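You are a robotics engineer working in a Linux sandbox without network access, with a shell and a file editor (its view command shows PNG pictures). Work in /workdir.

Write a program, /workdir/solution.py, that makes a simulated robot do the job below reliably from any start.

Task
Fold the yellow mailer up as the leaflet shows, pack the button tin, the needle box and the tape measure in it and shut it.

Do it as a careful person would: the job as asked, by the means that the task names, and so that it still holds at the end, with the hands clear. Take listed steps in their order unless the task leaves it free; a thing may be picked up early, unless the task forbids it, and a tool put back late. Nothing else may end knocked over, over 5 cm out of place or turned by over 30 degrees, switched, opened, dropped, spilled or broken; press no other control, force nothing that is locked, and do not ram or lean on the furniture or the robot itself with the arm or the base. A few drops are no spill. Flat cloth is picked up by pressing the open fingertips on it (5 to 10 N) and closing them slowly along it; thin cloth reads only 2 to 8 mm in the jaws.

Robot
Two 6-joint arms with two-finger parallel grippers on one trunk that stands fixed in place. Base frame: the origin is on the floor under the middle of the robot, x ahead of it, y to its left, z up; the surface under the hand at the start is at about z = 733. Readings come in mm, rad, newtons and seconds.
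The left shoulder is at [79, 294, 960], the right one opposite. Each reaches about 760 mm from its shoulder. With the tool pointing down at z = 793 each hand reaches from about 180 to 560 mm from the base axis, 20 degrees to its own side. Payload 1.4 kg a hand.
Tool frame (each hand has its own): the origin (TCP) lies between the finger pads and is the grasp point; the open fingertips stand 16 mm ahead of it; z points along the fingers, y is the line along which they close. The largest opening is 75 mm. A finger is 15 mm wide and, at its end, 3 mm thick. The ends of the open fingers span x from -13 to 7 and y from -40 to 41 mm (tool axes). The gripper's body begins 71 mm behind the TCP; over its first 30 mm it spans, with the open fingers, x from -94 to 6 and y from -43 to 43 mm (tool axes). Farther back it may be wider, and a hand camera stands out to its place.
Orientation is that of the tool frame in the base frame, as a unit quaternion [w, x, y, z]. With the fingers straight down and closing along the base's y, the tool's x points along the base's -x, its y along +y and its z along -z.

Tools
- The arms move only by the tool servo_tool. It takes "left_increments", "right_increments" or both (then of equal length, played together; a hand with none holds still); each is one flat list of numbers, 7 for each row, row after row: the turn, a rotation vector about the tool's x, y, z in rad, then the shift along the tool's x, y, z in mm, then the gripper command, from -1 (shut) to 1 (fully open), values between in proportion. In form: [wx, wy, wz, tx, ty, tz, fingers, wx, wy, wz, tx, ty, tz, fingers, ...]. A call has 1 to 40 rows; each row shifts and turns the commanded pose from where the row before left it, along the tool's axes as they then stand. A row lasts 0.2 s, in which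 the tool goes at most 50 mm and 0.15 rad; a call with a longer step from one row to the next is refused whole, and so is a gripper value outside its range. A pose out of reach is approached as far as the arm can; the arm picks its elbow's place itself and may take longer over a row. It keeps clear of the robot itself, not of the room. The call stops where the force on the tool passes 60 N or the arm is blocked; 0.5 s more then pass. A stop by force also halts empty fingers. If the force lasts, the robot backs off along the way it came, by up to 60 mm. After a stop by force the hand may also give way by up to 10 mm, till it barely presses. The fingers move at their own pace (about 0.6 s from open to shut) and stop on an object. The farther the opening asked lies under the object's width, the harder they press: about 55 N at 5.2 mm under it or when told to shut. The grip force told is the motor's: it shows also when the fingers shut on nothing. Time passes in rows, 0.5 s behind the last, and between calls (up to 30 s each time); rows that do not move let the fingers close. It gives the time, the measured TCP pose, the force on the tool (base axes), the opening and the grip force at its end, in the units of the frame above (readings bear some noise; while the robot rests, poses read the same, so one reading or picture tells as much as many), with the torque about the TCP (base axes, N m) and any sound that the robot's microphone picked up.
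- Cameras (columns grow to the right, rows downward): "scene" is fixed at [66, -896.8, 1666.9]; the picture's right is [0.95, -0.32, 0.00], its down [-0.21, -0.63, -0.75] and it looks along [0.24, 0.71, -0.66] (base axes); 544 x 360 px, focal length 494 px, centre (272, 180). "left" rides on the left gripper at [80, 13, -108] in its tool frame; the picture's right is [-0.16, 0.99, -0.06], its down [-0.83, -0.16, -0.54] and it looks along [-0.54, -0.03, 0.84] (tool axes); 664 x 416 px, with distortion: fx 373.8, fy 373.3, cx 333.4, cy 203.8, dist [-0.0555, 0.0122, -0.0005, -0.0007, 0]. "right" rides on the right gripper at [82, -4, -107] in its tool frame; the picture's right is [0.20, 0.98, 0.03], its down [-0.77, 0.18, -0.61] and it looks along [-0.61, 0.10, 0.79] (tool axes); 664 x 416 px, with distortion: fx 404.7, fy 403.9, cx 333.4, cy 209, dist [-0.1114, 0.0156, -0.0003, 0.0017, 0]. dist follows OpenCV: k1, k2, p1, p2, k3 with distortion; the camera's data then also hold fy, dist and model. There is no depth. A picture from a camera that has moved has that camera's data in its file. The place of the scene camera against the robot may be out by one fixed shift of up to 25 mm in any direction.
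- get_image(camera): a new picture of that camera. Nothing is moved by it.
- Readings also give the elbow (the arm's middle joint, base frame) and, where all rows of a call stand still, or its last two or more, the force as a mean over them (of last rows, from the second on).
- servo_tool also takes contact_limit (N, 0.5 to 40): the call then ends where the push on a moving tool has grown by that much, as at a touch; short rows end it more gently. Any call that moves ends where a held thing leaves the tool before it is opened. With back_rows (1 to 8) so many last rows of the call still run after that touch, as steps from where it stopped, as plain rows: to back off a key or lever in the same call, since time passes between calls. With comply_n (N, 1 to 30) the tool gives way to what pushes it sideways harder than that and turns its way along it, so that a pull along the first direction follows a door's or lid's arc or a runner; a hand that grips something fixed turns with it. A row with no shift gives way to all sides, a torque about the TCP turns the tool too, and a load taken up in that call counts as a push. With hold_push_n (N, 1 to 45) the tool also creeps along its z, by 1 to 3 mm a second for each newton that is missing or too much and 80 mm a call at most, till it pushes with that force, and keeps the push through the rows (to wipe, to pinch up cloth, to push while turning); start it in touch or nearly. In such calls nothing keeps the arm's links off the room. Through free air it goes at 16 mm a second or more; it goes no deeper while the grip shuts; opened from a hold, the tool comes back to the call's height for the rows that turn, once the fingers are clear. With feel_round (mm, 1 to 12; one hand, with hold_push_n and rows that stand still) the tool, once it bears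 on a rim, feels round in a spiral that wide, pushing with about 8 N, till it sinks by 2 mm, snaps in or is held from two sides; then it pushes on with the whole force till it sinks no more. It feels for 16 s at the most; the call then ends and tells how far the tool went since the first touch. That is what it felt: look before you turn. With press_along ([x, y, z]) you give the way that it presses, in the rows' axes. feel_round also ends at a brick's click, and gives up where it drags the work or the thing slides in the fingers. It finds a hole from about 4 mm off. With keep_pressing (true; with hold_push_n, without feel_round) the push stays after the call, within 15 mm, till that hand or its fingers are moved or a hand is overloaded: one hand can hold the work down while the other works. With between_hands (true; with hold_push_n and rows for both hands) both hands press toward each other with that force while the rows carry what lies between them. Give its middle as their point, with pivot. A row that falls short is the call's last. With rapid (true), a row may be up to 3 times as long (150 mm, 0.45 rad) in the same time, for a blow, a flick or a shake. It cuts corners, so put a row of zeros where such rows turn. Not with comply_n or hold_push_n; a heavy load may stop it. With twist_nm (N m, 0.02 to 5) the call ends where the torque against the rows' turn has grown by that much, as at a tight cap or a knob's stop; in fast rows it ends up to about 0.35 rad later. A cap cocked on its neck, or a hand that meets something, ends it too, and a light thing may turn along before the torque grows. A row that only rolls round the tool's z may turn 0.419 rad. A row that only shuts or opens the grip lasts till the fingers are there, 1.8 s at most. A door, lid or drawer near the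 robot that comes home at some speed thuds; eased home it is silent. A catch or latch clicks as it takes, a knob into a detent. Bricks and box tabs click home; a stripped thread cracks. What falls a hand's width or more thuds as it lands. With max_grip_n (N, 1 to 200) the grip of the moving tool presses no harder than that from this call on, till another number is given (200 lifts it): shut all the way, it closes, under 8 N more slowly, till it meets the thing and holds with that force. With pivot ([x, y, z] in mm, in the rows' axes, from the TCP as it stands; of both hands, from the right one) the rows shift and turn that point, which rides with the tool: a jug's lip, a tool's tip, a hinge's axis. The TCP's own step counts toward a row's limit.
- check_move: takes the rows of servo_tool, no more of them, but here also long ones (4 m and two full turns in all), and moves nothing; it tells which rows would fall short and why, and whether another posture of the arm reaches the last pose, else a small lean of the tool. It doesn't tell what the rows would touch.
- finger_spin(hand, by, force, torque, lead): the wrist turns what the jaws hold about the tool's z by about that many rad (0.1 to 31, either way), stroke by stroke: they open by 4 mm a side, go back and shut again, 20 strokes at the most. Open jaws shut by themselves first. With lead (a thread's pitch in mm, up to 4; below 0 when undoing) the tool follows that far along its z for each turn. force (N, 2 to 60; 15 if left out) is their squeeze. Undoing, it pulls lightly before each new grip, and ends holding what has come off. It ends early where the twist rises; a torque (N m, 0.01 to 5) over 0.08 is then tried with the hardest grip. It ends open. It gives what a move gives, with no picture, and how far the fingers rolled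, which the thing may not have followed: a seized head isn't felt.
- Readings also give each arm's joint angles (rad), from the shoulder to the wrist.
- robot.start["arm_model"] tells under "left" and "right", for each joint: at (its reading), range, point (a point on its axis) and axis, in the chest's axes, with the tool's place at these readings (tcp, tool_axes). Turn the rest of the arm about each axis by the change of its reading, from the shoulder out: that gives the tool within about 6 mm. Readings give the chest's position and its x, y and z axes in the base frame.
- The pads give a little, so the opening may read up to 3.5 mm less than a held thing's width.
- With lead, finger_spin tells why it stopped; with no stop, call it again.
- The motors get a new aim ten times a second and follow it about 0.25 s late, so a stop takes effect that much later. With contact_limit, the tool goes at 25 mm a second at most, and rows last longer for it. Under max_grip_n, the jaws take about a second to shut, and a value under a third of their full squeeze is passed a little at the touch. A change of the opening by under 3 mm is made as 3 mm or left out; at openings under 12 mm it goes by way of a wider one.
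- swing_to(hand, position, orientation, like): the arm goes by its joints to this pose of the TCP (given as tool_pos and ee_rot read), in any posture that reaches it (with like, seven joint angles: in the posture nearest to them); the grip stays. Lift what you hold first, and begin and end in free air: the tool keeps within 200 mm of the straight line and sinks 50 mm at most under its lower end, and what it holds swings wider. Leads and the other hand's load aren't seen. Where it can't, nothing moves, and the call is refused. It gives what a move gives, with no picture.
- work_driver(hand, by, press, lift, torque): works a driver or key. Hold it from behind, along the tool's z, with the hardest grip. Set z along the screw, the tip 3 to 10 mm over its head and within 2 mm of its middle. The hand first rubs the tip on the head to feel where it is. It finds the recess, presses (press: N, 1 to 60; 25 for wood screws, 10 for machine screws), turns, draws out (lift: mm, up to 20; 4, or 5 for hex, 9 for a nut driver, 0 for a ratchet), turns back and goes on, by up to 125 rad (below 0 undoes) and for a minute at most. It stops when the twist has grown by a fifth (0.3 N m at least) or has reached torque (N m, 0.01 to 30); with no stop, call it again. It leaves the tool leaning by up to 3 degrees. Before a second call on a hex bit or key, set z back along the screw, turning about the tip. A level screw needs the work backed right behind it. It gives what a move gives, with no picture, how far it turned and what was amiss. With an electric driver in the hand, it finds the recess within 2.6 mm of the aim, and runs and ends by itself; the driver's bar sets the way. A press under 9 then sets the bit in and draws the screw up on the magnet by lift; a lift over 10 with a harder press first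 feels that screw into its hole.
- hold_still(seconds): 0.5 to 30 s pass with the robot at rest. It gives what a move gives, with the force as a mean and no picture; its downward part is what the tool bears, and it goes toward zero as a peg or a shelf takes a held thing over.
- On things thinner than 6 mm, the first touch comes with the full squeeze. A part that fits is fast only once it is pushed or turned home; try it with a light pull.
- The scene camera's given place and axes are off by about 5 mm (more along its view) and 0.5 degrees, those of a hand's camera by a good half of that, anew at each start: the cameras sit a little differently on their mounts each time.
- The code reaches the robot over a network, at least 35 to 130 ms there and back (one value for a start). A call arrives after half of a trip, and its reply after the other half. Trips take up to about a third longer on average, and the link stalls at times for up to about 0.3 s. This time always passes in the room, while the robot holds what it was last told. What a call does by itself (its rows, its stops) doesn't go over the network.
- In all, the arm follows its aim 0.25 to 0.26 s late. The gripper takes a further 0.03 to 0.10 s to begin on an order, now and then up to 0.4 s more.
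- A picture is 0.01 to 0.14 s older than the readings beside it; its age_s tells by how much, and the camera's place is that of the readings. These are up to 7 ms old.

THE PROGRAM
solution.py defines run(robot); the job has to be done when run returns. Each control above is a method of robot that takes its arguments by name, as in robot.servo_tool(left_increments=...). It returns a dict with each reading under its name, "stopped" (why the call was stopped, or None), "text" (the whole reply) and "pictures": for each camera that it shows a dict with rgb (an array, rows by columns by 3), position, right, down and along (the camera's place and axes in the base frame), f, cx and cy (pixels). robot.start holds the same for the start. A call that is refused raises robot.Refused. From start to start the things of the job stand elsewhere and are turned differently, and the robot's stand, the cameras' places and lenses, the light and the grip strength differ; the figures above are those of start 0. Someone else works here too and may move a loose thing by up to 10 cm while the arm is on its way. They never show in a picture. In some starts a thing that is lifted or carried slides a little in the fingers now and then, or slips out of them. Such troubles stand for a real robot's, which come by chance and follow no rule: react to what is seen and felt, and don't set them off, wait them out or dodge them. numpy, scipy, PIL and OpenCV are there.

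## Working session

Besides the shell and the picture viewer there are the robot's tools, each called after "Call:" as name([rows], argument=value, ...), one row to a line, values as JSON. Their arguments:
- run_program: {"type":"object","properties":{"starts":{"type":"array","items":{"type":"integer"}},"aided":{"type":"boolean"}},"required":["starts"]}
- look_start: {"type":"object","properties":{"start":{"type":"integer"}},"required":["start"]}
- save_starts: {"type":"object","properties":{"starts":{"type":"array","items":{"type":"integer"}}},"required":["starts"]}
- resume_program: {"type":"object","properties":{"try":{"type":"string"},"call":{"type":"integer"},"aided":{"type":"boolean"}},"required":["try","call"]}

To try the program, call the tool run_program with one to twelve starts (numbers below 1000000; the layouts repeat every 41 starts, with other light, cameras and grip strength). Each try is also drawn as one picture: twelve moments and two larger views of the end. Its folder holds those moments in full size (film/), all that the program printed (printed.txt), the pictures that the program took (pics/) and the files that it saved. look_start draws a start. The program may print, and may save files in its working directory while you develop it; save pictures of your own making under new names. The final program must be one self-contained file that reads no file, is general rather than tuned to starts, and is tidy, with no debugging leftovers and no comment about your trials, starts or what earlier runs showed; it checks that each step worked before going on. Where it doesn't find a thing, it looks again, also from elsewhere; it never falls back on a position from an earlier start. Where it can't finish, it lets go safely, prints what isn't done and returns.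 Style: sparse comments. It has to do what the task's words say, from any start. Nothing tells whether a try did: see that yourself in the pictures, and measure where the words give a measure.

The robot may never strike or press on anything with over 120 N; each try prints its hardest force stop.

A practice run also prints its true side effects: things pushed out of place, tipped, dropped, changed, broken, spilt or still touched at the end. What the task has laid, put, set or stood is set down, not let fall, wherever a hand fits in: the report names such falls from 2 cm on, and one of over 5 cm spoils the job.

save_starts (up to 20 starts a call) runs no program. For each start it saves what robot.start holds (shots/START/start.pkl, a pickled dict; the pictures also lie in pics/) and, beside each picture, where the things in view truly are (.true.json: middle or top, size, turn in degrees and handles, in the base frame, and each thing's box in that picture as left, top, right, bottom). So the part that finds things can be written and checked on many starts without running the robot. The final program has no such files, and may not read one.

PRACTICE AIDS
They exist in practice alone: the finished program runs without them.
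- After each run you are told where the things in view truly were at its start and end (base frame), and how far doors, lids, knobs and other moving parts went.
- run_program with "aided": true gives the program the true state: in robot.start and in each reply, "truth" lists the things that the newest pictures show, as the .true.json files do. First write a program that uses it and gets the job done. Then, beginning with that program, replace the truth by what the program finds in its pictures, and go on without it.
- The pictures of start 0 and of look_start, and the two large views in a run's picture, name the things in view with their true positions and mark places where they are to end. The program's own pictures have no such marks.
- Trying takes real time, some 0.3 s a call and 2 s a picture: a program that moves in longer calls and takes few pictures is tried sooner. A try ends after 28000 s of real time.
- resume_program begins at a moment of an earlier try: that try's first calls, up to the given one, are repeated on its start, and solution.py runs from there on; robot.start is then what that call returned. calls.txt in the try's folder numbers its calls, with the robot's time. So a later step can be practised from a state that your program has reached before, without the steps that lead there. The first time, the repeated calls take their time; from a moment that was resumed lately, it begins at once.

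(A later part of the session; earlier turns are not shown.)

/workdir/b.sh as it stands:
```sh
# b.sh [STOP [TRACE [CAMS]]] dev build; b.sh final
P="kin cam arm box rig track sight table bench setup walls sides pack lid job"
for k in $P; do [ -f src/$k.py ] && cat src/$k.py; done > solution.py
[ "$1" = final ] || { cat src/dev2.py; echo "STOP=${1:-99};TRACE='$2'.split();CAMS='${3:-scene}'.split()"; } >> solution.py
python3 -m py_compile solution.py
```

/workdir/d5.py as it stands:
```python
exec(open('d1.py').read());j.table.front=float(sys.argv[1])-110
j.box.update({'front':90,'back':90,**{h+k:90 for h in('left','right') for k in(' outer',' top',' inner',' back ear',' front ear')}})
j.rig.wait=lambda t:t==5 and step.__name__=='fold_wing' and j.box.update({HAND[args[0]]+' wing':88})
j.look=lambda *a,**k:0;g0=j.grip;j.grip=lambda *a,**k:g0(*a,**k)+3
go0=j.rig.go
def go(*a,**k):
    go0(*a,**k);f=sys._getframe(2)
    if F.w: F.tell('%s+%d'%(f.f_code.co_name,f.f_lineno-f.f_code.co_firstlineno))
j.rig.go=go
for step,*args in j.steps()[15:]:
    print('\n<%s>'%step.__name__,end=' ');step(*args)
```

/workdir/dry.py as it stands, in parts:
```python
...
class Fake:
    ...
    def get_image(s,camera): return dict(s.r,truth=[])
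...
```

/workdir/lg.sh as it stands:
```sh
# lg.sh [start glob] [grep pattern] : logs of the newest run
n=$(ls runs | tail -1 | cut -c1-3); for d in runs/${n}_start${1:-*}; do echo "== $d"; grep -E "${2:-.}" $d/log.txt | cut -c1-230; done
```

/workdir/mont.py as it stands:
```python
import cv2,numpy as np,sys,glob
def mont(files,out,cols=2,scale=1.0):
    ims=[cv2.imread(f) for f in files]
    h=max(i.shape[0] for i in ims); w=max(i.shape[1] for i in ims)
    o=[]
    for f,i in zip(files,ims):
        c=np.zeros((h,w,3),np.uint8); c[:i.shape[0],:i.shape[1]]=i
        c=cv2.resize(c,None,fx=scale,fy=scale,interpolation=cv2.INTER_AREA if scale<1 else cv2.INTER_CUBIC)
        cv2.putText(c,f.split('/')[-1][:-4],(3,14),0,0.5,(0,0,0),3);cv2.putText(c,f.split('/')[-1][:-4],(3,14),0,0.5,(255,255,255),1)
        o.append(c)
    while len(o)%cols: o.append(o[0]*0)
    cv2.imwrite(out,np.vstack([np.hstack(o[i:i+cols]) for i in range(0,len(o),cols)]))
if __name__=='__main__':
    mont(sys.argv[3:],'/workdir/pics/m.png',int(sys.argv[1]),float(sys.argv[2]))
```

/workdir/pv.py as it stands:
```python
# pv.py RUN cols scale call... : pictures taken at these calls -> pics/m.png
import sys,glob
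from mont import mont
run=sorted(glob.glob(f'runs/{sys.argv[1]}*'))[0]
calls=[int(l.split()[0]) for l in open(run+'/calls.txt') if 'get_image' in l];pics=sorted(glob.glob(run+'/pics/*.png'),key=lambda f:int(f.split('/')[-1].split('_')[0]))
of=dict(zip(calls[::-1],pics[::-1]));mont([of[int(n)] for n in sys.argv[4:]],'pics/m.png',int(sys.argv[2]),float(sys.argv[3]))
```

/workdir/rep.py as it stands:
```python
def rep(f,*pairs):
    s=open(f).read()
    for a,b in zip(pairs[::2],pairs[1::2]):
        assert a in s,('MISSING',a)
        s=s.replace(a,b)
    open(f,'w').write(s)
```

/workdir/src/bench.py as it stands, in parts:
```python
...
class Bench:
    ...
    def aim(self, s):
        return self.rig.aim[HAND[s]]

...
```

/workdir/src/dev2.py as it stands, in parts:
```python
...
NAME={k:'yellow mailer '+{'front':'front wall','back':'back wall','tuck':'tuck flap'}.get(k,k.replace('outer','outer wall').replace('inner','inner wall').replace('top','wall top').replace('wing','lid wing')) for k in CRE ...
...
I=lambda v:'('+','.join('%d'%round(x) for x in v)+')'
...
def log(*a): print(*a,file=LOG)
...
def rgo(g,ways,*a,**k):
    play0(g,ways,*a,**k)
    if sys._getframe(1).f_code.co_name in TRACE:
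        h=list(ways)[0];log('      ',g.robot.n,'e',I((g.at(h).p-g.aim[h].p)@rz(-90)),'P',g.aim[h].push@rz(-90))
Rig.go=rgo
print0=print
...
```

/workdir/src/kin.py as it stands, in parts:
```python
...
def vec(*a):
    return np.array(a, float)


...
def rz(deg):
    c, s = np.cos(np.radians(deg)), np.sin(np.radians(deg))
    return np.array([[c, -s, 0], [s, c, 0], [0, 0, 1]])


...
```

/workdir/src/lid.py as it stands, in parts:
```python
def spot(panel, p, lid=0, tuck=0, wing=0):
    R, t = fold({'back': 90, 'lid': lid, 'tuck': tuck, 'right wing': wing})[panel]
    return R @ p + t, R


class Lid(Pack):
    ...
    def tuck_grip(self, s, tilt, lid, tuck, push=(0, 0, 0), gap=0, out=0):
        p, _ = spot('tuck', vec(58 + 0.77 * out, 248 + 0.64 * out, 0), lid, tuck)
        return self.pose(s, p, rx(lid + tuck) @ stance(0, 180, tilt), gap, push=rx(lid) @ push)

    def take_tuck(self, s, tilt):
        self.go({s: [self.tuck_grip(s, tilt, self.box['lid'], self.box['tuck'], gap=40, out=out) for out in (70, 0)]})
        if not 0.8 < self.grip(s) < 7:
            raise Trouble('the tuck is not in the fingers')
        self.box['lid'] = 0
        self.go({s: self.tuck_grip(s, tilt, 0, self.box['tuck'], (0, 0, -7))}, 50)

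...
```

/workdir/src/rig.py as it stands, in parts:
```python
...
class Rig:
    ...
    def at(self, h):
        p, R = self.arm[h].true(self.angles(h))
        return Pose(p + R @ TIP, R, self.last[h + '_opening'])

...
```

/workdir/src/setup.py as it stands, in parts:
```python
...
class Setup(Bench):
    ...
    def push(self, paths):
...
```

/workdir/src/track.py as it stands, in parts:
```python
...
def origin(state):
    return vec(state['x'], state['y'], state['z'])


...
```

```bash
cd /workdir && cat src/walls.py src/sides.py
```

```text
class Walls(Setup):
    """Folds the tray. A crease springs back by about a third, so each is bent well past where it is to stand."""

    def hold(self, s, x, y, axes, push=(0, 0, -20)):
        self.lift(s)
        self.go({s: [self.pose(s, (x, y, 93), axes), self.pose(s, (x, y, 11), axes)]})
        self.go({s: [self.pose(s, (x, y, 4), axes, push=force) for force in ((0, 0, 0), push * UP, push)]}, 30)

    def crease_back_ear(self, s):
        ear, upright, most = HAND[s] + ' back ear', (-90, 180, 7), 140

        def rim(x, z, push=(0, 0, 0)):
            return self.pose(s, (x, 81, z), upright, 60, (1, 0, 0), push)

        def prying(a, force):
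            (c, n), lift = cs(a), min(a / 25, 1)
            return rim(95 + 54 * c, 1 + 54 * n, (-force * c - lift * n, 0, lift * c - force * n))

        def face(a, force=0.0):
            c, n = cs(a)
            return self.pose(s, (95 + 36 * c + 1.5 * n, 81, 1.5 + 36 * n - 1.5 * c), upright, 45, (1, 0, 0),
                             (-force * n, 0, force * c))

        self.find_mailer({ear: (0, 120)})
        self.hold(-s, 30, 81, (-90, 180, 35))
        for force in (6, 8, 4.5, 7, 9):
            self.go({s: rim(159, 70)})
            self.look([s], {ear: (0, 120)})
            if self.box[ear] < 25:
                self.go({s: rim(154, 8)})
                self.go({s: [rim(153, 0, (0, 0, -2)), rim(149, 0, (-2, 0, -4)), rim(149, 0, (-force, 0, -4))]}, 25)
                self.go({s: [prying(a, force) for a in np.linspace(0, 30, 5)]}, 50, rest=1)
                self.go({s: [rim(130, 28, (-2, 0, 0)), face(70, 2.2)]}, 50)
            else:
                self.go({s: [rim(159, 28), face(70)]}, 60)
            self.go({s: [face(a, 2.2) for a in np.linspace(90, most, 4)]}, 50)
            self.rig.wait(6)
            self.go({s: [face(110), face(80), face(80).moved(50 * UP), rim(159, 90)]}, 70)
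            self.look([s], {ear: (0, 120)})
            if self.box[ear] > 76:
                return self.park(-s)
            if self.box[ear] > 50:
                most = min(170, most + (86 - self.box[ear]) / 0.7)
        raise Trouble('the %s does not stand up' % ear)

    def take_ear(self, s, r=19, out=None):
        """Pinches a back ear, as a handle for the back wall."""
        def pinch():
            (c, n), t = cs(self.box['back']), out or 24 + self.box['back'] / 9
            return self.pose(s, (95, 59 + r * c - t * n, 1.5 + r * n + t * c), (-90, 90, 3), 30)

        self.go({s: pinch().moved(self.way(s, 0, -self.box['back'] / 3, 60))})
        self.go({s: pinch()})
        if not 0.8 < self.grip(s) < 7:
            raise Trouble('the back ear is not in the fingers')
        return self.aim(s)

    def raise_back(self, s):
        self.find_mailer({'back': (0, 90)})
        self.hold(-s, 15, 8, (0, 175, 33))
        for _ in range(6):
            start = self.box['back']
            if start > 36:
                return self.park(-s)
            pinch = self.take_ear(s)
            self.go({s: [self.swung(pinch, (0, 59, 1.5), rx(a), rx(start + a) @ vec(0, -0.8, 0.5) * min(a / 5, 4))
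                         for a in np.linspace(0, 50, 8)]}, 60)
            self.rig.wait(5)
            self.go({s: [self.swung(pinch, (0, 59, 1.5), rx(a)) for a in (35, 17)]}, 60)
            self.let_go(s)
            self.park(s)
            self.look([s], {'back': (0, 90)})
        raise Trouble('the back wall does not stand up')

    def start_front(self, s):
        """Holds the front wall down and tips the rest up, so that a finger fits under the wall afterwards."""
        for _ in range(3):
            self.find_mailer({'front': (0, 60), 'back': (10, 90)})
            if self.box['front'] > 11:
                return
            self.advance(max(WORK + 30, self.table.front + 110))
            self.hold(-s, 10, -90, (0, 170, 33))
            pinch = self.take_ear(s)
            self.go({s: [self.swung(pinch, (0, -59, 1.5), rx(a), rx(a) @ vec(0, -0.4, 0.9) * min(a / 8, 2.3))
                         for a in np.linspace(0, 50, 8)]}, 70)
            self.rig.wait(5)
            self.go({s: [self.swung(pinch, (0, -59, 1.5), rx(a)) for a in (35, 20)]}, 60)
            self.lift(-s, 70)
            self.go({s: pinch}, 60)
            self.let_go(s)
        raise Trouble('the front wall stays flat')

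    def raise_front(self, s):
        def face(a, r=44):
            c, n = cs(a)
            axes = 0, np.interp(a, (50, 110), (90, 115)), 38
            return self.pose(s, (36, -59 - r * c - 4 * n, 1.5 + r * n - 4 * c), axes), self.way(s, 0, n, c)

        most = 143
        self.find_mailer({'front': (0, 100)})
        for _ in range(4):
            start = self.box['front']
            under = max(8, start - 25)
            self.go({s: [face(under, 62)[0].moved(90 * UP), face(under, 62)[0], face(under + 1, 48)[0]]})
            self.hold(-s, 15, 44, (0, 180, 33), (0, -3, -26))
            self.rig.bear(HAND[s], [face(a) for a in np.linspace(start, most, 8)], 2)
            self.rig.wait(6)
            self.go({s: [face(a)[0] for a in (110, 85, 60)]}, 60)
            self.park(s)
            self.find_mailer({'front': (0, 110), 'back': (10, 90)})
            if self.box['front'] > 76:
                return self.advance(max(WORK, self.table.front + 72))
            if self.box['front'] > 50:
                most = min(152, most + (82 - self.box['front']) / 0.7)
        raise Trouble('the front wall does not stand up')

    def clamp_front(self, s):
        def pinch(z, gap, force=0):
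            return self.pose(s, (50 + 0.3 * (z - 25), -60.5, z), (0, 180, 28), gap, push=(0, 0, -force))

        self.lift(s)
        self.go({s: [pinch(100, 44), pinch(25, 44)]})
        if not 0.8 < self.grip(s) < 7:
            raise Trouble('the front wall is not in the fingers')
        self.go({s: pinch(25, 0, 18)})

    def sweep_front_ear(self, s):
        def face(a, force=0.0):
            c, n = cs(a)
            return self.pose(s, (95 + 27 * c + 7 * n, -59.5 + 27 * n - 7 * c, 36), (np.clip(a - 185, -150, -95), 0, 0),
                             push=(-force * n, force * c, 0))

        ear, most = HAND[s] + ' front ear', 143
        self.find_mailer({'front': (50, 110), ear: (0, 120)})
        self.clamp_front(-s)
        for _ in range(4):
            self.look([s], {'front': (70, 100)})
            start = self.box[ear]
            self.go({s: [face(start - 25).moved(60 * UP), face(start - 25)]})
            self.go({s: [face(a, min((a - start) / 20, 2.5)) for a in np.linspace(start, most, 8)]}, 60)
            self.rig.wait(6)
            self.go({s: [face(110), face(70), face(70).moved(50 * UP)]}, 70)
            self.park(s)
            self.look([s], {ear: (0, 130)})
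            if self.box[ear] > 78:
                return self.let_go(-s)
            if self.box[ear] > 50:
                most = min(165, most + (88 - self.box[ear]) / 0.7)
        raise Trouble('the %s does not stay in' % ear)


class Sides(Walls):
    """Rolls the side walls over the ears and locks their tabs in the slots."""

    def prop_back(self, s):
        """Holds the back wall upright, and the mailer down, by a back ear."""
        pinch = self.take_ear(s, 25, 27)
        self.go({s: [self.swung(pinch, (0, 59, 1.5), rx(a), (0, 0, -min(2 + a / 3, 9)))
                     for a in np.linspace(0, 91 - self.box['back'], 8)]}, 50)
        self.go({s: self.aim(s).moved(push=-16 * UP)})
        self.box['back'] = 90

    def clamp_side(self, s):
        def pinch(z, gap, force=0):
            return self.pose(s, (95, 0.45 * (25 - z), z), (-90, 90, 26), gap, push=(0, 0, -force))

        self.go({s: [pinch(85, 36), pinch(25, 36)]})
        if not 5 < self.grip(s) < 14:
            raise Trouble('the side wall is not in the fingers')
        self.go({s: pinch(25, 0, 16)})

    def roll_side(self, s):
        def inner(wall, curl, r, tilt, gap, force=0):
            R, t = fold({'right outer': wall, 'right top': 0.75 * curl, 'right inner': 0.25 * curl})['right inner']
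            p = R @ vec(160.1 + r, 0, -1.5 - 2.5 * max(0, cs(wall + curl)[1])) + t
            return self.pose(s, p, rx(28) @ stance(-90, 180, tilt), gap, (-1, 0, 0), force * R[:, 2])

        def outer(wall, r, tilt, gap, push=(0, 0, 0)):
            c, n = cs(wall)
            return self.pose(s, (101 + r * c, 0, r * n), rx(24) @ stance(-90, 180, tilt), gap, (1, 0, 0), push)

        wall, holding = self.box[HAND[s] + ' outer'], self.aim(-s)
        if wall < 22:
            # Tipping the whole blank a little lifts the flat wall's edge over the fingertips.
            self.go({-s: self.swung(holding, (-98 * s, 0, 0), ry(-5 * s), (0, 0, -10))})
            under = inner(3, 0, 40, 40, 0)
            self.go({s: [under.moved(self.way(s, 25, 0, 70)), under.moved(self.way(s, 25, 0, 0)), under]})
            self.go({s: inner(14, 2, 35, 38, 0), -s: holding}, 50)
            self.go({s: [inner(25, 5, 30, 35, 0, 0.5), inner(45, 12, 24, 25, 30, 1), inner(65, 15, 16, 25, 50, 1.4),
                         inner(90, 20, 10, 25, 50, 1.7)]}, 60)
        else:
            self.go({s: [outer(30, 80, 35, 75).moved(self.way(s, 40, 0, 60)), outer(30, 80, 35, 75)]})
            self.go({s: [outer(a, 44, 35, 75, (-a / 40, 0, 0)) for a in (60, 75, 90)]}, 50)
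            self.go({s: inner(90, 70, 13, 30, 44)}, 50)
        # A push close to the creases bends the outer one most, and its spring later drives the tabs down.
        self.rig.bear(HAND[s], [(inner(90, a, 13, 20, 44), self.way(s, *ry(-min(a, 90)) @ vec(-1, 0, 0)))
                                for a in np.linspace(40 if wall < 22 else 90, 125, 6)], 4, 13, 40)
        self.rig.wait(4)
        self.go({s: inner(90, 135, 33, 15, 36, 4)}, 40)
        self.go({s: [outer(90, 20, 6, 34, (2, 0, -4)), outer(90, 9, 0, 33, (2, 0, -3))]}, 40, rest=2)
        self.go({s: outer(90, 9, 0, 16).moved(gap=33)})

    def lock_side(self, s):
        """Squeezes the doubled wall; if its tabs don't click home, strokes it down between light fingers."""
        def pinch(gap, force=0):
            return self.pose(s, (95, -2, 16), (-90, 90, 27), gap, push=(0, 0, -force))

        clicks = self.rig.clicks
        if self.grip(s) > 5 and self.grip(s, 14) and self.rig.clicks == clicks:
            self.go({s: pinch(14)})
            self.grip(s, force=10)
            self.go({s: pinch(0, 22)}, rest=4)
        self.let_go(s, 35)

    def seat_side(self, s):
        def top(z, force=0):
            return self.pose(s, (89.5, -4, z), (-90, 90, 27), push=(0, 0, -force))

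        self.go({s: [top(75), top(63)]})
        self.rig.settle(HAND[s])
        self.go({s: [top(59, force) for force in np.repeat((6, 20, 28), 3)] + [top(59), top(90)]})

    def fold_side(self, s):
        creases = {HAND[s] + part: (0, 90) for part in (' outer', ' top', ' inner')}
        self.find_mailer({'back': (20, 95)})
        if self.box[HAND[-s] + ' outer'] > 80:
            self.clamp_side(-s)
        else:
            self.prop_back(-s)
        clicks, presses = self.rig.clicks, 0
        for _ in range(7):
            self.look([s], creases)
            wall, *curl = (self.box[name] for name in creases)
            if wall > 83 and sum(curl) > 135:
                self.seat_side(s)
                presses += 1
                if self.rig.clicks >= clicks + 2 or presses == 3:
                    self.box.update(dict.fromkeys([*creases, HAND[s] + ' back ear', HAND[s] + ' front ear'], 90))
                    return self.let_go(-s, 36)
            else:
                self.roll_side(s)
                self.lock_side(s)
                presses = 0
            self.park(s)
        raise Trouble('the %s side wall does not lock' % HAND[s])
```

```bash
cd /workdir && python3 - <<'E'
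from rep import rep
rep('src/lid.py',"""        self.go({s: [self.tuck_grip(s, tilt, self.box['lid'], self.box['tuck'], gap=40, out=out) for out in (70, 0)]})
""","""        flaps = max(0, self.box['lid']), max(0, self.box['tuck'])
        self.go({s: [self.tuck_grip(s, 53, *flaps, gap=40, out=65), self.tuck_grip(s, tilt, *flaps, gap=40)]})
""")
E
sh b.sh 99 "follow crease_tuck tuck_in press_lid" "left scene"; for x in 385 405 425; do echo; echo X $x; python3 dry.py $x "$(cat d5.py)" 2>&1 | tail -4 | cut -c1-1500; done
```

```text
X 385
<fold_wing> 
<fold_wing> 
<crease_tuck> 
<shut> end ; 

X 405
<fold_wing> 
<fold_wing> 
<crease_tuck> 
<shut> end ; 

X 425
<fold_wing> 
<fold_wing> 
<crease_tuck> 
<shut> end ; 
```

Call:
resume_program(try="081_start7", call=782, aided=true)

```text
start 7: the program ran to its end; ended at 1298 s after 69 calls; force stops 0; side effects: none; picture: runs/086_start7/film.png
truly, at the start (base frame, mm): yellow mailer middle [553.0, -67.0, 728.0], turned 76.0 degrees; button tin middle [671.0, -401.0, 738.0], turned -22.0 degrees; yellow mailer inside top [549.0, -66.0, 729.0], turned 76.0 degrees; needle box middle [584.0, 292.0, 736.0], turned -95.0 degrees; tape measure middle [413.0, 263.0, 736.0], turned -35.0 degrees; yellow mailer right lid wing middle [411.0, 79.0, 728.0], turned to 0.0 degrees (shut 90.0, open 0.0); yellow mailer tuck flap middle [308.0, -5.0, 728.0], turned to -0.0 degrees (shut 90.0, open 0.0); yellow mailer lid middle [386.0, -25.0, 728.0], turned to -0.0 degrees (shut 90.0, open 0.0); yellow mailer right back ear middle [500.0, 71.0, 728.0], turned to 0.0 degrees (shut 90.0, open 0.0); yellow mailer back wall middle [469.0, -46.0, 728.0], turned to -0.0 degrees (shut 90.0, open 0.0); yellow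 mailer left lid wing middle [359.0, -128.0, 728.0], turned to 0.0 degrees (shut 90.0, open 0.0); yellow mailer right wall top middle [591.0, 85.0, 728.0], turned to 0.0 degrees (shut 90.0, open 0.0); yellow mailer right outer wall middle [584.0, 55.0, 728.0], turned to -0.0 degrees (shut 90.0, open 0.0); yellow mailer right inner wall middle [599.0, 115.0, 728.0], turned to 0.0 degrees (shut 90.0, open 0.0); yellow mailer left inner wall middle [507.0, -248.0, 728.0], turned to 0.0 degrees (shut 90.0, open 0.0); yellow mailer left back ear middle [441.0, -163.0, 728.0], turned to 0.0 degrees (shut 90.0, open 0.0)
truly, at the end (base frame, mm): yellow mailer middle [415.0, -7.0, 728.0], turned -86.0 degrees; button tin middle [450.0, -49.0, 741.0], turned 97.0 degrees; yellow mailer inside top [419.0, -7.0, 729.0], turned -86.0 degrees; needle box middle [414.0, 3.0, 739.0], turned 3.0 degrees; tape measure middle [443.0, 48.0, 739.0], turned -113.0 degrees; yellow mailer front wall middle [356.0, -11.0, 755.0], turned to 89.6 degrees (shut 90.0, open 0.0); yellow mailer tuck flap middle [444.0, -5.0, 909.0], turned to 57.1 degrees (shut 90.0, open 0.0); yellow mailer lid middle [468.0, -4.0, 840.0], turned to 2.5 degrees (shut 90.0, open 0.0); yellow mailer left wall top middle [409.0, 88.0, 783.0], turned to 93.9 degrees (shut 90.0, open 0.0); yellow mailer left lid wing middle [443.0, 83.0, 840.0], turned to 86.8 degrees (shut 90.0, open 0.0); yellow mailer left inner wall middle [409.0, 84.0, 755.0], turned to 85.3 degrees (shut 90.0, open 0.0); yellow mailer left outer wall middle [409.0, 91.0, 756.0], turned to 89.5 degrees (shut 90.0, open 0.0); yellow mailer right wall top middle [421.0, -102.0, 783.0], turned to 92.2 degrees (shut 90.0, open 0.0); yellow mailer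 right lid wing middle [454.0, -93.0, 840.0], turned to 88.0 degrees (shut 90.0, open 0.0); yellow mailer right front ear middle [388.0, -104.0, 754.0], turned to 89.5 degrees (shut 90.0, open 0.0); yellow mailer right inner wall middle [420.0, -98.0, 756.0], turned to 87.1 degrees (shut 90.0, open 0.0)
truly, parts that move: yellow mailer right lid wing turns from 90 (shut) to 0 (open) degrees: 0 at the start, 0 to 88 on the way, 88 at the end; yellow mailer tuck flap turns from 90 (shut) to 0 (open) degrees: -0 at the start, -0 to 97.7 on the way, 57.1 at the end; yellow mailer lid turns from 90 (shut) to 0 (open) degrees: -0 at the start, -1.9 to 17.2 on the way, 2.5 at the end; yellow mailer right back ear turns from 90 (shut) to 0 (open) degrees: 0 at the start, 0 to 89.5 on the way, 89.5 at the end; yellow mailer back wall turns from 90 (shut) to 0 (open) degrees: -0 at the start, -0 to 91.4 on the way, 91.3 at the end; yellow mailer left lid wing turns from 90 (shut) to 0 (open) degrees: 0 at the start, 0 to 86.8 on the way, 86.8 at the end; yellow mailer right wall top turns from 90 (shut) to 0 (open) degrees: 0 at the start, 0 to 92.2 on the way, 92.2 at the end; yellow mailer right outer wall turns from 90 (shut) to 0 (open) degrees: -0 at the start, -0 to 89.5 on the way, 89.5 at the end
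```

```bash
cd /workdir && sh lg.sh
```

```text
== runs/086_start7
resumed /workdir/ck2/7_341.8_170.2_893.6_480.8_-120.5_959.8_1214.7.pkl [ 341.7  170.2  893.6  480.6 -120.4  959.9 1214.7]
 786 1219s find_mailer 863 0.82: lid=-2~-3 tuck=0~-2 box(407,-3,-87) err(2,1,0)
 792 1232s   crease_tuck+11: lid=3 tuck=98 box(407,-3,-87) err(-3,1,0) tilt25 r e(-1,1,-1) P(0,-1,-7) g2
 796 1243s   crease_tuck+13: lid=-1 tuck=58 box(407,-3,-87) err(5,2,-1) r e(-2,0,1) P(0,0,-7) g2
 802 1253s find_mailer 899 0.83: lid=-1~-2 tuck=57~55 box(408,-5,-86) err(3,-1,-1)
 803 1256s crease_tuck: box(408,-5,-86) err(3,-1,-1)
CK 17 crease_tuck 1 call 803
 807 1258s find_mailer 889 0.82: lid=-1~-2 tuck=57~55 box(408,-4,-86) err(2,0,-1)
 810 1266s   tuck_in+7: box(408,-4,-86) err(2,0,-1)
 813 1267s   tuck_in+8: box(408,-4,-86) err(2,0,-1)
       818 e (1,-2,-1) P [0. 0. 0.]
       819 e (-1,1,1) P [-0.1  0.2  0.1]
       820 e (1,1,3) P [ 0.1  0.2 -0.1]
       821 e (3,2,4) P [ 0.3  0.3 -0.6]
       822 e (2,3,4) P [-0.1  0.2 -0.9]
       823 e (0,1,1) P [-0.3 -0.1 -1.2]
       824 e (0,0,1) P [-0.2 -0.2 -1.4]
 827 1277s flaps 625 0.80: lid=7~7 tuck=65~64 box(406,-3,-86) err(0,1,-1) l e(0,0,1) P(0,0,-1) g0
       828 e (0,-1,-1) P [-0.2 -0.2 -1.4]
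       829 e (-1,0,1) P [-0.2 -0.1 -1.4]
       830 e (1,-2,0) P [ 0.3  0.1 -1.8]
       831 e (0,2,1) P [ 0.3  0.5 -2. ]
       832 e (0,1,2) P [ 0.3  0.3 -2.1]
       833 e (0,1,2) P [ 0.4  0.2 -2.4]
       834 e (0,1,2) P [ 0.6  0.3 -2.7]
       835 e (0,1,1) P [ 0.9  0.5 -3.3]
       836 e (-4,-7,-7) P [ 0.8  0.4 -3.3]
       837 e (-4,-6,-7) P [ 1.6  1.4 -3.3]
       838 e (0,-1,-3) P [ 2.3  2.3 -3.2]
       839 e (-1,-1,-4) P [ 1.8  1.9 -2.3]
       840 e (2,-1,-1) P [ 1.2  1.3 -1.2]
       841 e (0,0,-1) P [ 0.6  1.1 -0.6]
       842 e (0,0,0) P [ 0.2  0.6 -0.1]
       843 e (0,0,0) P [0.2 0.6 0. ]
       844 e (0,0,0) P [0.1 0.6 0.1]
       845 e (-1,0,-1) P [0.2 0.6 0. ]
 848 1295s flaps 654 0.82: lid=2~2 tuck=57~54 box(407,-5,-86) err(1,-1,-1) l e(-1,0,-1) P(0,1,0) g0
Traceback (most recent call last):
  File "solution.py", line 1797, in run
    name=step.__name__;j.perform(step,*args) if hasattr(j,'perform') else step(*args)
                                                                          ~~~~^^^^^^^
  File "solution.py", line 1698, in shut
    self.tuck_in(s)
    ~~~~~~~~~~~~^^^
  File "solution.py", line 1676, in tuck_in
    self.drive(-s, max(50, lid + 8), 85, (6, 9))
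    ~~~~~~~~~~^^^^^^^^^^^^^^^^^^^^^^^^^^^^^^^^^^
  File "solution.py", line 1663, in drive
    raise Trouble('the tuck does not follow the fingertip')
<run_path>.Trouble: the tuck does not follow the fingertip
 851 1295s end: box(407,-5,-86) err(1,-1,-1) l e(-1,0,-1) P(0,1,0) g0
real 118s
```

```bash
cd /workdir && grep -n get_image runs/086_start7/calls.txt | tail -14 | cut -c1-60; python3 pv.py 086_start7 2 1 825 826 846 847
```

```text
802:802 1253.6 s get_image
806:806 1258.7 s get_image
807:807 1258.8 s get_image
809:809 1266.4 s get_image
810:810 1266.5 s get_image
812:812 1267.5 s get_image
813:813 1267.6 s get_image
826:826 1277.5 s get_image
827:827 1277.7 s get_image
847:847 1295.9 s get_image
848:848 1296.0 s get_image
849:849 1298.3 s get_image
850:850 1298.4 s get_image
851:851 1298.5 s get_imageTraceback (most recent call last):
  File "/workdir/pv.py", line 6, in <module>
    of=dict(zip(calls[::-1],pics[::-1]));mont([of[int(n)] for n in sys.argv[4:]],'pics/m.png',int(sys.argv[2]),float(sys.argv[3]))
                                               ~~^^^^^^^^
KeyError: 825
```

View /workdir/pics/m.png

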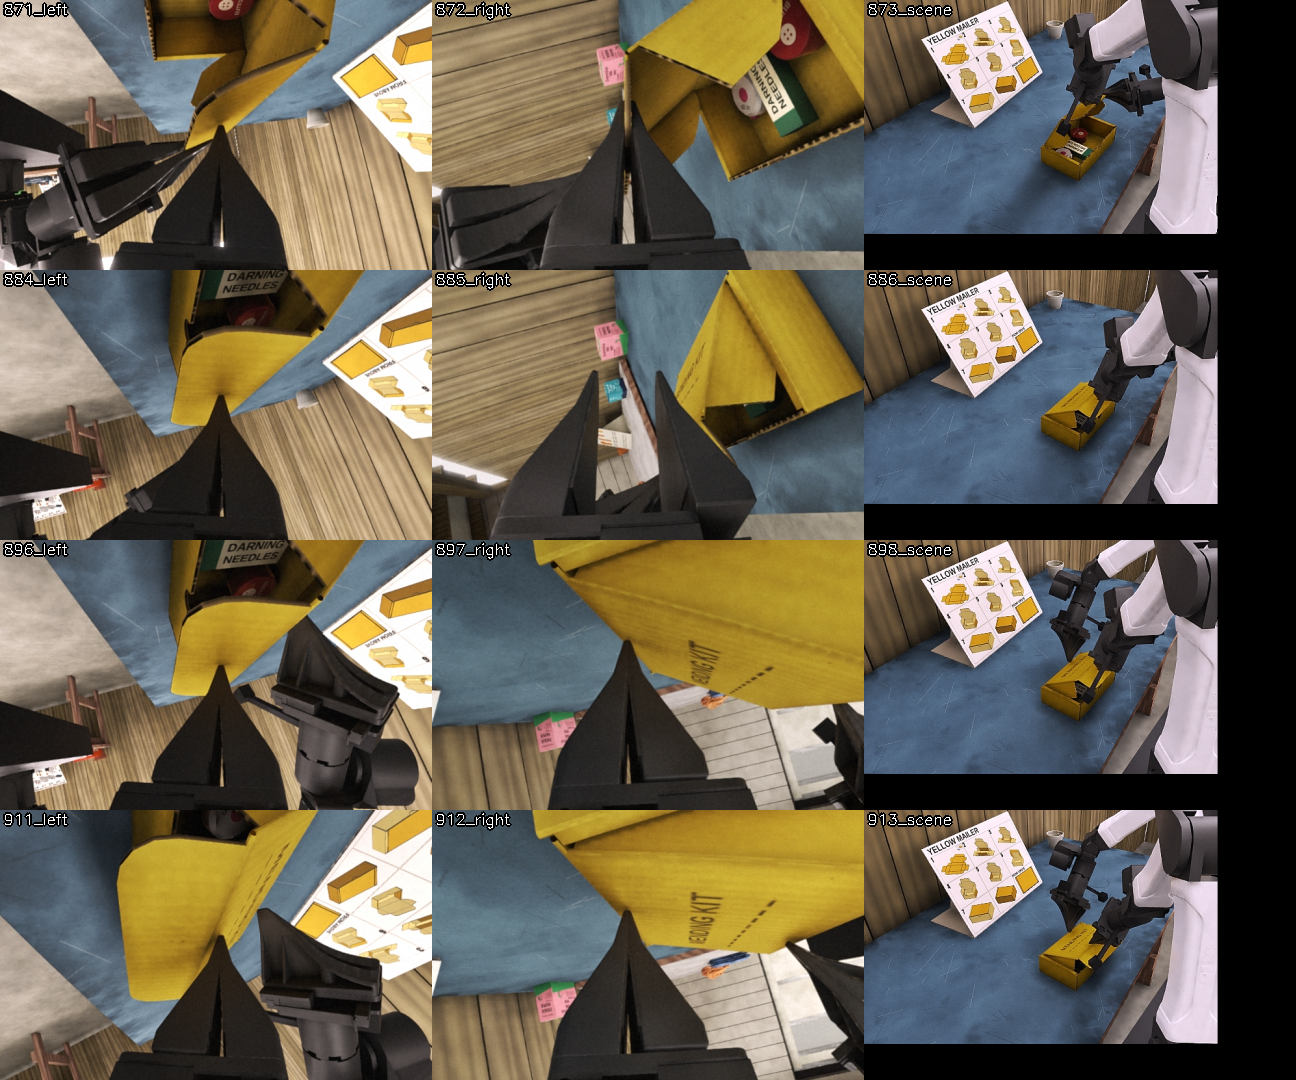

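```bash
cd /workdir && python3 pv.py 086_start7 2 0.8 812 813 826 827
```

```text
(no output)
```

View /workdir/pics/m.png

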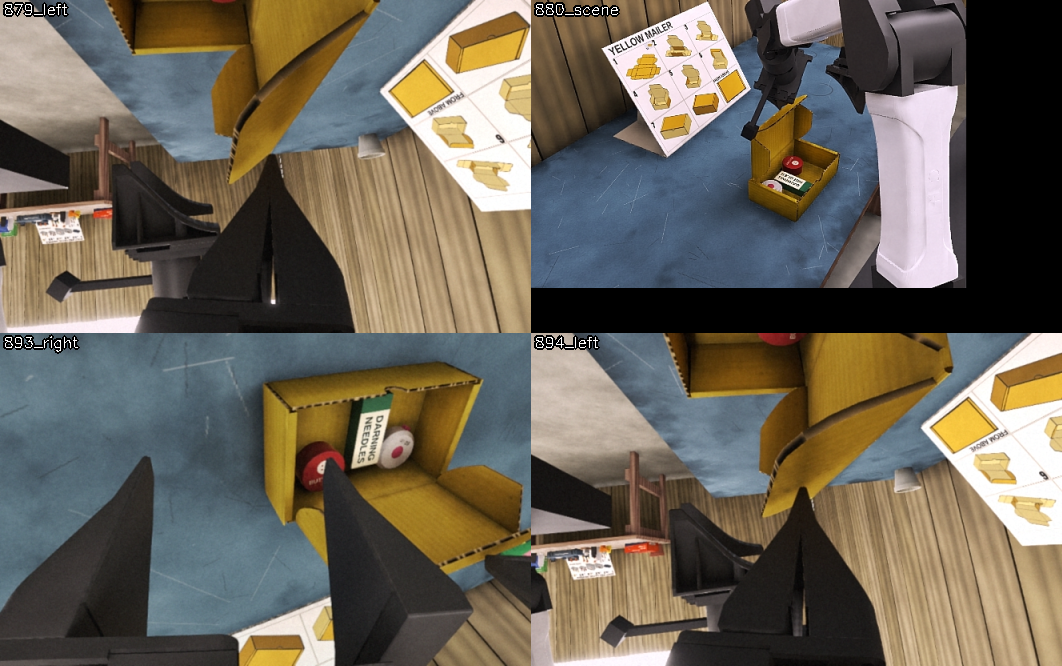

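```bash
cd /workdir && python3 - <<'E'
from rep import rep
rep('src/dev2.py',"""        h=list(ways)[0];log('      ',g.robot.n,'e',I((g.at(h).p-g.aim[h].p)@rz(-90)),'P',g.aim[h].push@rz(-90))
""","""        h=list(ways)[0];x=''
        if g.robot.T and sys._getframe(1).f_code.co_name=='follow':
            g.robot.get_image(camera='scene');b=sys._getframe(2).f_locals['self'].box;A=[g.robot.T[NAME[k]]['now'] for k in('lid','tuck')];p,R=spot('tuck',vec(0,228.7,0),*A);m=g.robot.T['yellow mailer']
            x='L%.0f T%.0f r'%tuple(A)+I(((g.at(h).p-origin(b))@rz(b['yaw'])-p)@R)+' box'+I([*m['centre'][:2],m['yaw'],m['tilt']])
        log('      ',g.robot.n,'e',I((g.at(h).p-g.aim[h].p)@rz(-90)),'P',g.aim[h].push@rz(-90),x)
""")
E
sh b.sh 99 "follow tuck_in press_lid" "left scene"
```

```text
(no output)
```

Call:
resume_program(try="086_start7", call=803, aided=true)

```text
start 7: the program ran to its end; ended at 1300 s after 70 calls; force stops 0; side effects: none; picture: runs/087_start7/film.png
truly, at the start (base frame, mm): yellow mailer middle [553.0, -67.0, 728.0], turned 76.0 degrees; button tin middle [671.0, -401.0, 738.0], turned -22.0 degrees; yellow mailer inside top [549.0, -66.0, 729.0], turned 76.0 degrees; needle box middle [584.0, 292.0, 736.0], turned -95.0 degrees; tape measure middle [413.0, 263.0, 736.0], turned -35.0 degrees; yellow mailer right lid wing middle [411.0, 79.0, 728.0], turned to 0.0 degrees (shut 90.0, open 0.0); yellow mailer tuck flap middle [308.0, -5.0, 728.0], turned to -0.0 degrees (shut 90.0, open 0.0); yellow mailer lid middle [386.0, -25.0, 728.0], turned to -0.0 degrees (shut 90.0, open 0.0); yellow mailer right back ear middle [500.0, 71.0, 728.0], turned to 0.0 degrees (shut 90.0, open 0.0); yellow mailer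 back wall middle [469.0, -46.0, 728.0], turned to -0.0 degrees (shut 90.0, open 0.0); yellow mailer left lid wing middle [359.0, -128.0, 728.0], turned to 0.0 degrees (shut 90.0, open 0.0); yellow mailer right wall top middle [591.0, 85.0, 728.0], turned to 0.0 degrees (shut 90.0, open 0.0); yellow mailer right outer wall middle [584.0, 55.0, 728.0], turned to -0.0 degrees (shut 90.0, open 0.0); yellow mailer right inner wall middle [599.0, 115.0, 728.0], turned to 0.0 degrees (shut 90.0, open 0.0); yellow mailer left inner wall middle [507.0, -248.0, 728.0], turned to 0.0 degrees (shut 90.0, open 0.0); yellow mailer left back ear middle [441.0, -163.0, 728.0], turned to 0.0 degrees (shut 90.0, open 0.0)
truly, at the end (base frame, mm): yellow mailer middle [415.0, -7.0, 728.0], turned -86.0 degrees; button tin middle [450.0, -49.0, 741.0], turned 97.0 degrees; yellow mailer inside top [419.0, -7.0, 729.0], turned -86.0 degrees; needle box middle [414.0, 3.0, 739.0], turned 3.0 degrees; tape measure middle [443.0, 48.0, 739.0], turned -113.0 degrees; yellow mailer front wall middle [356.0, -11.0, 755.0], turned to 89.6 degrees (shut 90.0, open 0.0); yellow mailer tuck flap middle [451.0, -5.0, 910.0], turned to 57.0 degrees (shut 90.0, open 0.0); yellow mailer left wall top middle [409.0, 88.0, 783.0], turned to 93.9 degrees (shut 90.0, open 0.0); yellow mailer lid middle [472.0, -4.0, 840.0], turned to -0.8 degrees (shut 90.0, open 0.0); yellow mailer left lid wing middle [446.0, 83.0, 842.0], turned to 86.8 degrees (shut 90.0, open 0.0); yellow mailer left inner wall middle [409.0, 84.0, 755.0], turned to 85.3 degrees (shut 90.0, open 0.0); yellow mailer left outer wall middle [409.0, 91.0, 756.0], turned to 89.5 degrees (shut 90.0, open 0.0); yellow mailer right wall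 top middle [421.0, -102.0, 783.0], turned to 92.2 degrees (shut 90.0, open 0.0); yellow mailer right lid wing middle [457.0, -92.0, 842.0], turned to 88.0 degrees (shut 90.0, open 0.0); yellow mailer right front ear middle [388.0, -104.0, 754.0], turned to 89.5 degrees (shut 90.0, open 0.0); yellow mailer right inner wall middle [420.0, -98.0, 756.0], turned to 87.1 degrees (shut 90.0, open 0.0)
truly, parts that move: yellow mailer right lid wing turns from 90 (shut) to 0 (open) degrees: 0 at the start, 0 to 88 on the way, 88 at the end; yellow mailer tuck flap turns from 90 (shut) to 0 (open) degrees: -0 at the start, -0 to 97.7 on the way, 57 at the end; yellow mailer lid turns from 90 (shut) to 0 (open) degrees: -0 at the start, -1.9 to 14.7 on the way, -0.8 at the end; yellow mailer right back ear turns from 90 (shut) to 0 (open) degrees: 0 at the start, 0 to 89.5 on the way, 89.5 at the end; yellow mailer back wall turns from 90 (shut) to 0 (open) degrees: -0 at the start, -0 to 91.4 on the way, 91.3 at the end; yellow mailer left lid wing turns from 90 (shut) to 0 (open) degrees: 0 at the start, 0 to 86.8 on the way, 86.8 at the end; yellow mailer right wall top turns from 90 (shut) to 0 (open) degrees: 0 at the start, 0 to 92.2 on the way, 92.2 at the end; yellow mailer right outer wall turns from 90 (shut) to 0 (open) degrees: -0 at the start, -0 to 89.5 on the way, 89.5 at the end
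```

```bash
cd /workdir && sh lg.sh | head -50
```

```text
== runs/087_start7
resumed /workdir/ck2/7_341.7_170.2_893.6_340.8_-176.4_894.9_1256.7.pkl [ 341.7  170.2  893.6  340.9 -176.6  894.9 1256.7]
 807 1258s find_mailer 898 0.83: lid=-1~-2 tuck=57~55 box(408,-5,-86) err(2,-1,-1)
 810 1266s   tuck_in+7: box(408,-5,-86) err(2,-1,-1)
 813 1267s   tuck_in+8: box(408,-5,-86) err(2,-1,-1)
       818 e (-2,-2,0) P [0. 0. 0.] L-0 T57 r(-6,38,-6) box(415,-7,-86,0)
       820 e (0,2,1) P [ 0.8  0.6 -0.6] L1 T57 r(-4,38,-5) box(415,-7,-86,0)
       822 e (1,2,3) P [ 0.8  0.5 -0.8] L3 T57 r(-3,36,-6) box(415,-7,-86,0)
       824 e (1,1,2) P [ 0.8  0.3 -1.1] L5 T60 r(-2,36,-5) box(415,-7,-86,0)
       826 e (3,2,4) P [ 0.7  0.1 -1.2] L6 T62 r(-1,36,-5) box(415,-7,-86,0)
       828 e (1,0,1) P [ 0.3 -0.1 -1.5] L7 T65 r(-3,36,-5) box(415,-7,-86,0)
 831 1276s flaps 628 0.80: lid=7~7 tuck=65~64 box(406,-3,-86) err(0,1,-1) l e(1,0,1) P(0,0,-2) g0
       833 e (1,2,1) P [ 0.3 -0.1 -1.5] L7 T66 r(-2,40,-5) box(415,-7,-86,0)
       835 e (0,-2,0) P [-0.1 -0.5 -1.3] L8 T73 r(-5,46,-5) box(415,-7,-86,0)
       837 e (1,-2,1) P [ 0.2 -0.1 -1.6] L8 T77 r(-3,51,-5) box(415,-7,-86,0)
       839 e (0,1,1) P [ 0.2  0.3 -1.9] L9 T79 r(-3,50,-5) box(415,-7,-86,0)
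       841 e (0,1,2) P [ 0.2  0.1 -2. ] L11 T80 r(-4,51,-6) box(415,-7,-86,0)
       843 e (0,2,1) P [ 0.3  0.1 -2.3] L13 T82 r(-4,53,-5) box(415,-7,-86,0)
       845 e (0,1,2) P [ 0.4 -0.1 -2.4] L15 T83 r(-4,53,-5) box(415,-7,-86,0)
       847 e (-3,-8,-7) P [ 0.8 -0.  -2.8] L-1 T57 r(-8,70,70) box(415,-7,-86,0)
       849 e (-3,-6,-7) P [ 1.3  1.1 -2.7] L-1 T57 r(-8,70,75) box(415,-7,-86,0)
       851 e (0,0,-2) P [ 1.7  1.9 -2.4] L-1 T57 r(-4,68,74) box(415,-7,-86,0)
       853 e (0,1,0) P [ 1.2  1.4 -1.6] L-1 T57 r(-4,69,78) box(415,-7,-86,0)
       855 e (0,-1,-2) P [ 1.2  1.2 -1.5] L-1 T57 r(-4,69,87) box(415,-7,-86,0)
       857 e (0,1,-2) P [ 1.   1.  -1.1] L-1 T57 r(-4,67,92) box(415,-7,-86,0)
       859 e (0,-1,-2) P [0.2 0.1 0.1] L-1 T57 r(-4,68,99) box(415,-7,-86,0)
       861 e (0,1,1) P [-0.2 -0.   0.7] L-1 T57 r(-3,67,101) box(415,-7,-86,0)
       863 e (0,0,1) P [-0.3 -0.2  0.7] L-1 T57 r(-4,67,108) box(415,-7,-86,0)
       865 e (-1,-1,-1) P [-0.2  0.   0.4] L-1 T57 r(-5,65,115) box(415,-7,-86,0)
       867 e (0,1,1) P [-0.   0.3  0.4] L-1 T57 r(-4,63,118) box(415,-7,-86,0)
 870 1296s flaps 599 0.76: lid=-1~-0 tuck=57~54 box(407,-4,-86) err(1,0,-1) l e(0,1,1) P(0,0,0) g0
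Traceback (most recent call last):
  File "solution.py", line 1801, in run
    name=step.__name__;j.perform(step,*args) if hasattr(j,'perform') else step(*args)
                                                                          ~~~~^^^^^^^
  File "solution.py", line 1698, in shut
    self.tuck_in(s)
    ~~~~~~~~~~~~^^^
  File "solution.py", line 1676, in tuck_in
    self.drive(-s, max(50, lid + 8), 85, (6, 9))
    ~~~~~~~~~~^^^^^^^^^^^^^^^^^^^^^^^^^^^^^^^^^^
  File "solution.py", line 1663, in drive
    raise Trouble('the tuck does not follow the fingertip')
<run_path>.Trouble: the tuck does not follow the fingertip
 873 1296s end: box(407,-4,-86) err(1,0,-1) l e(0,1,1) P(0,0,0) g0
real 72s
```

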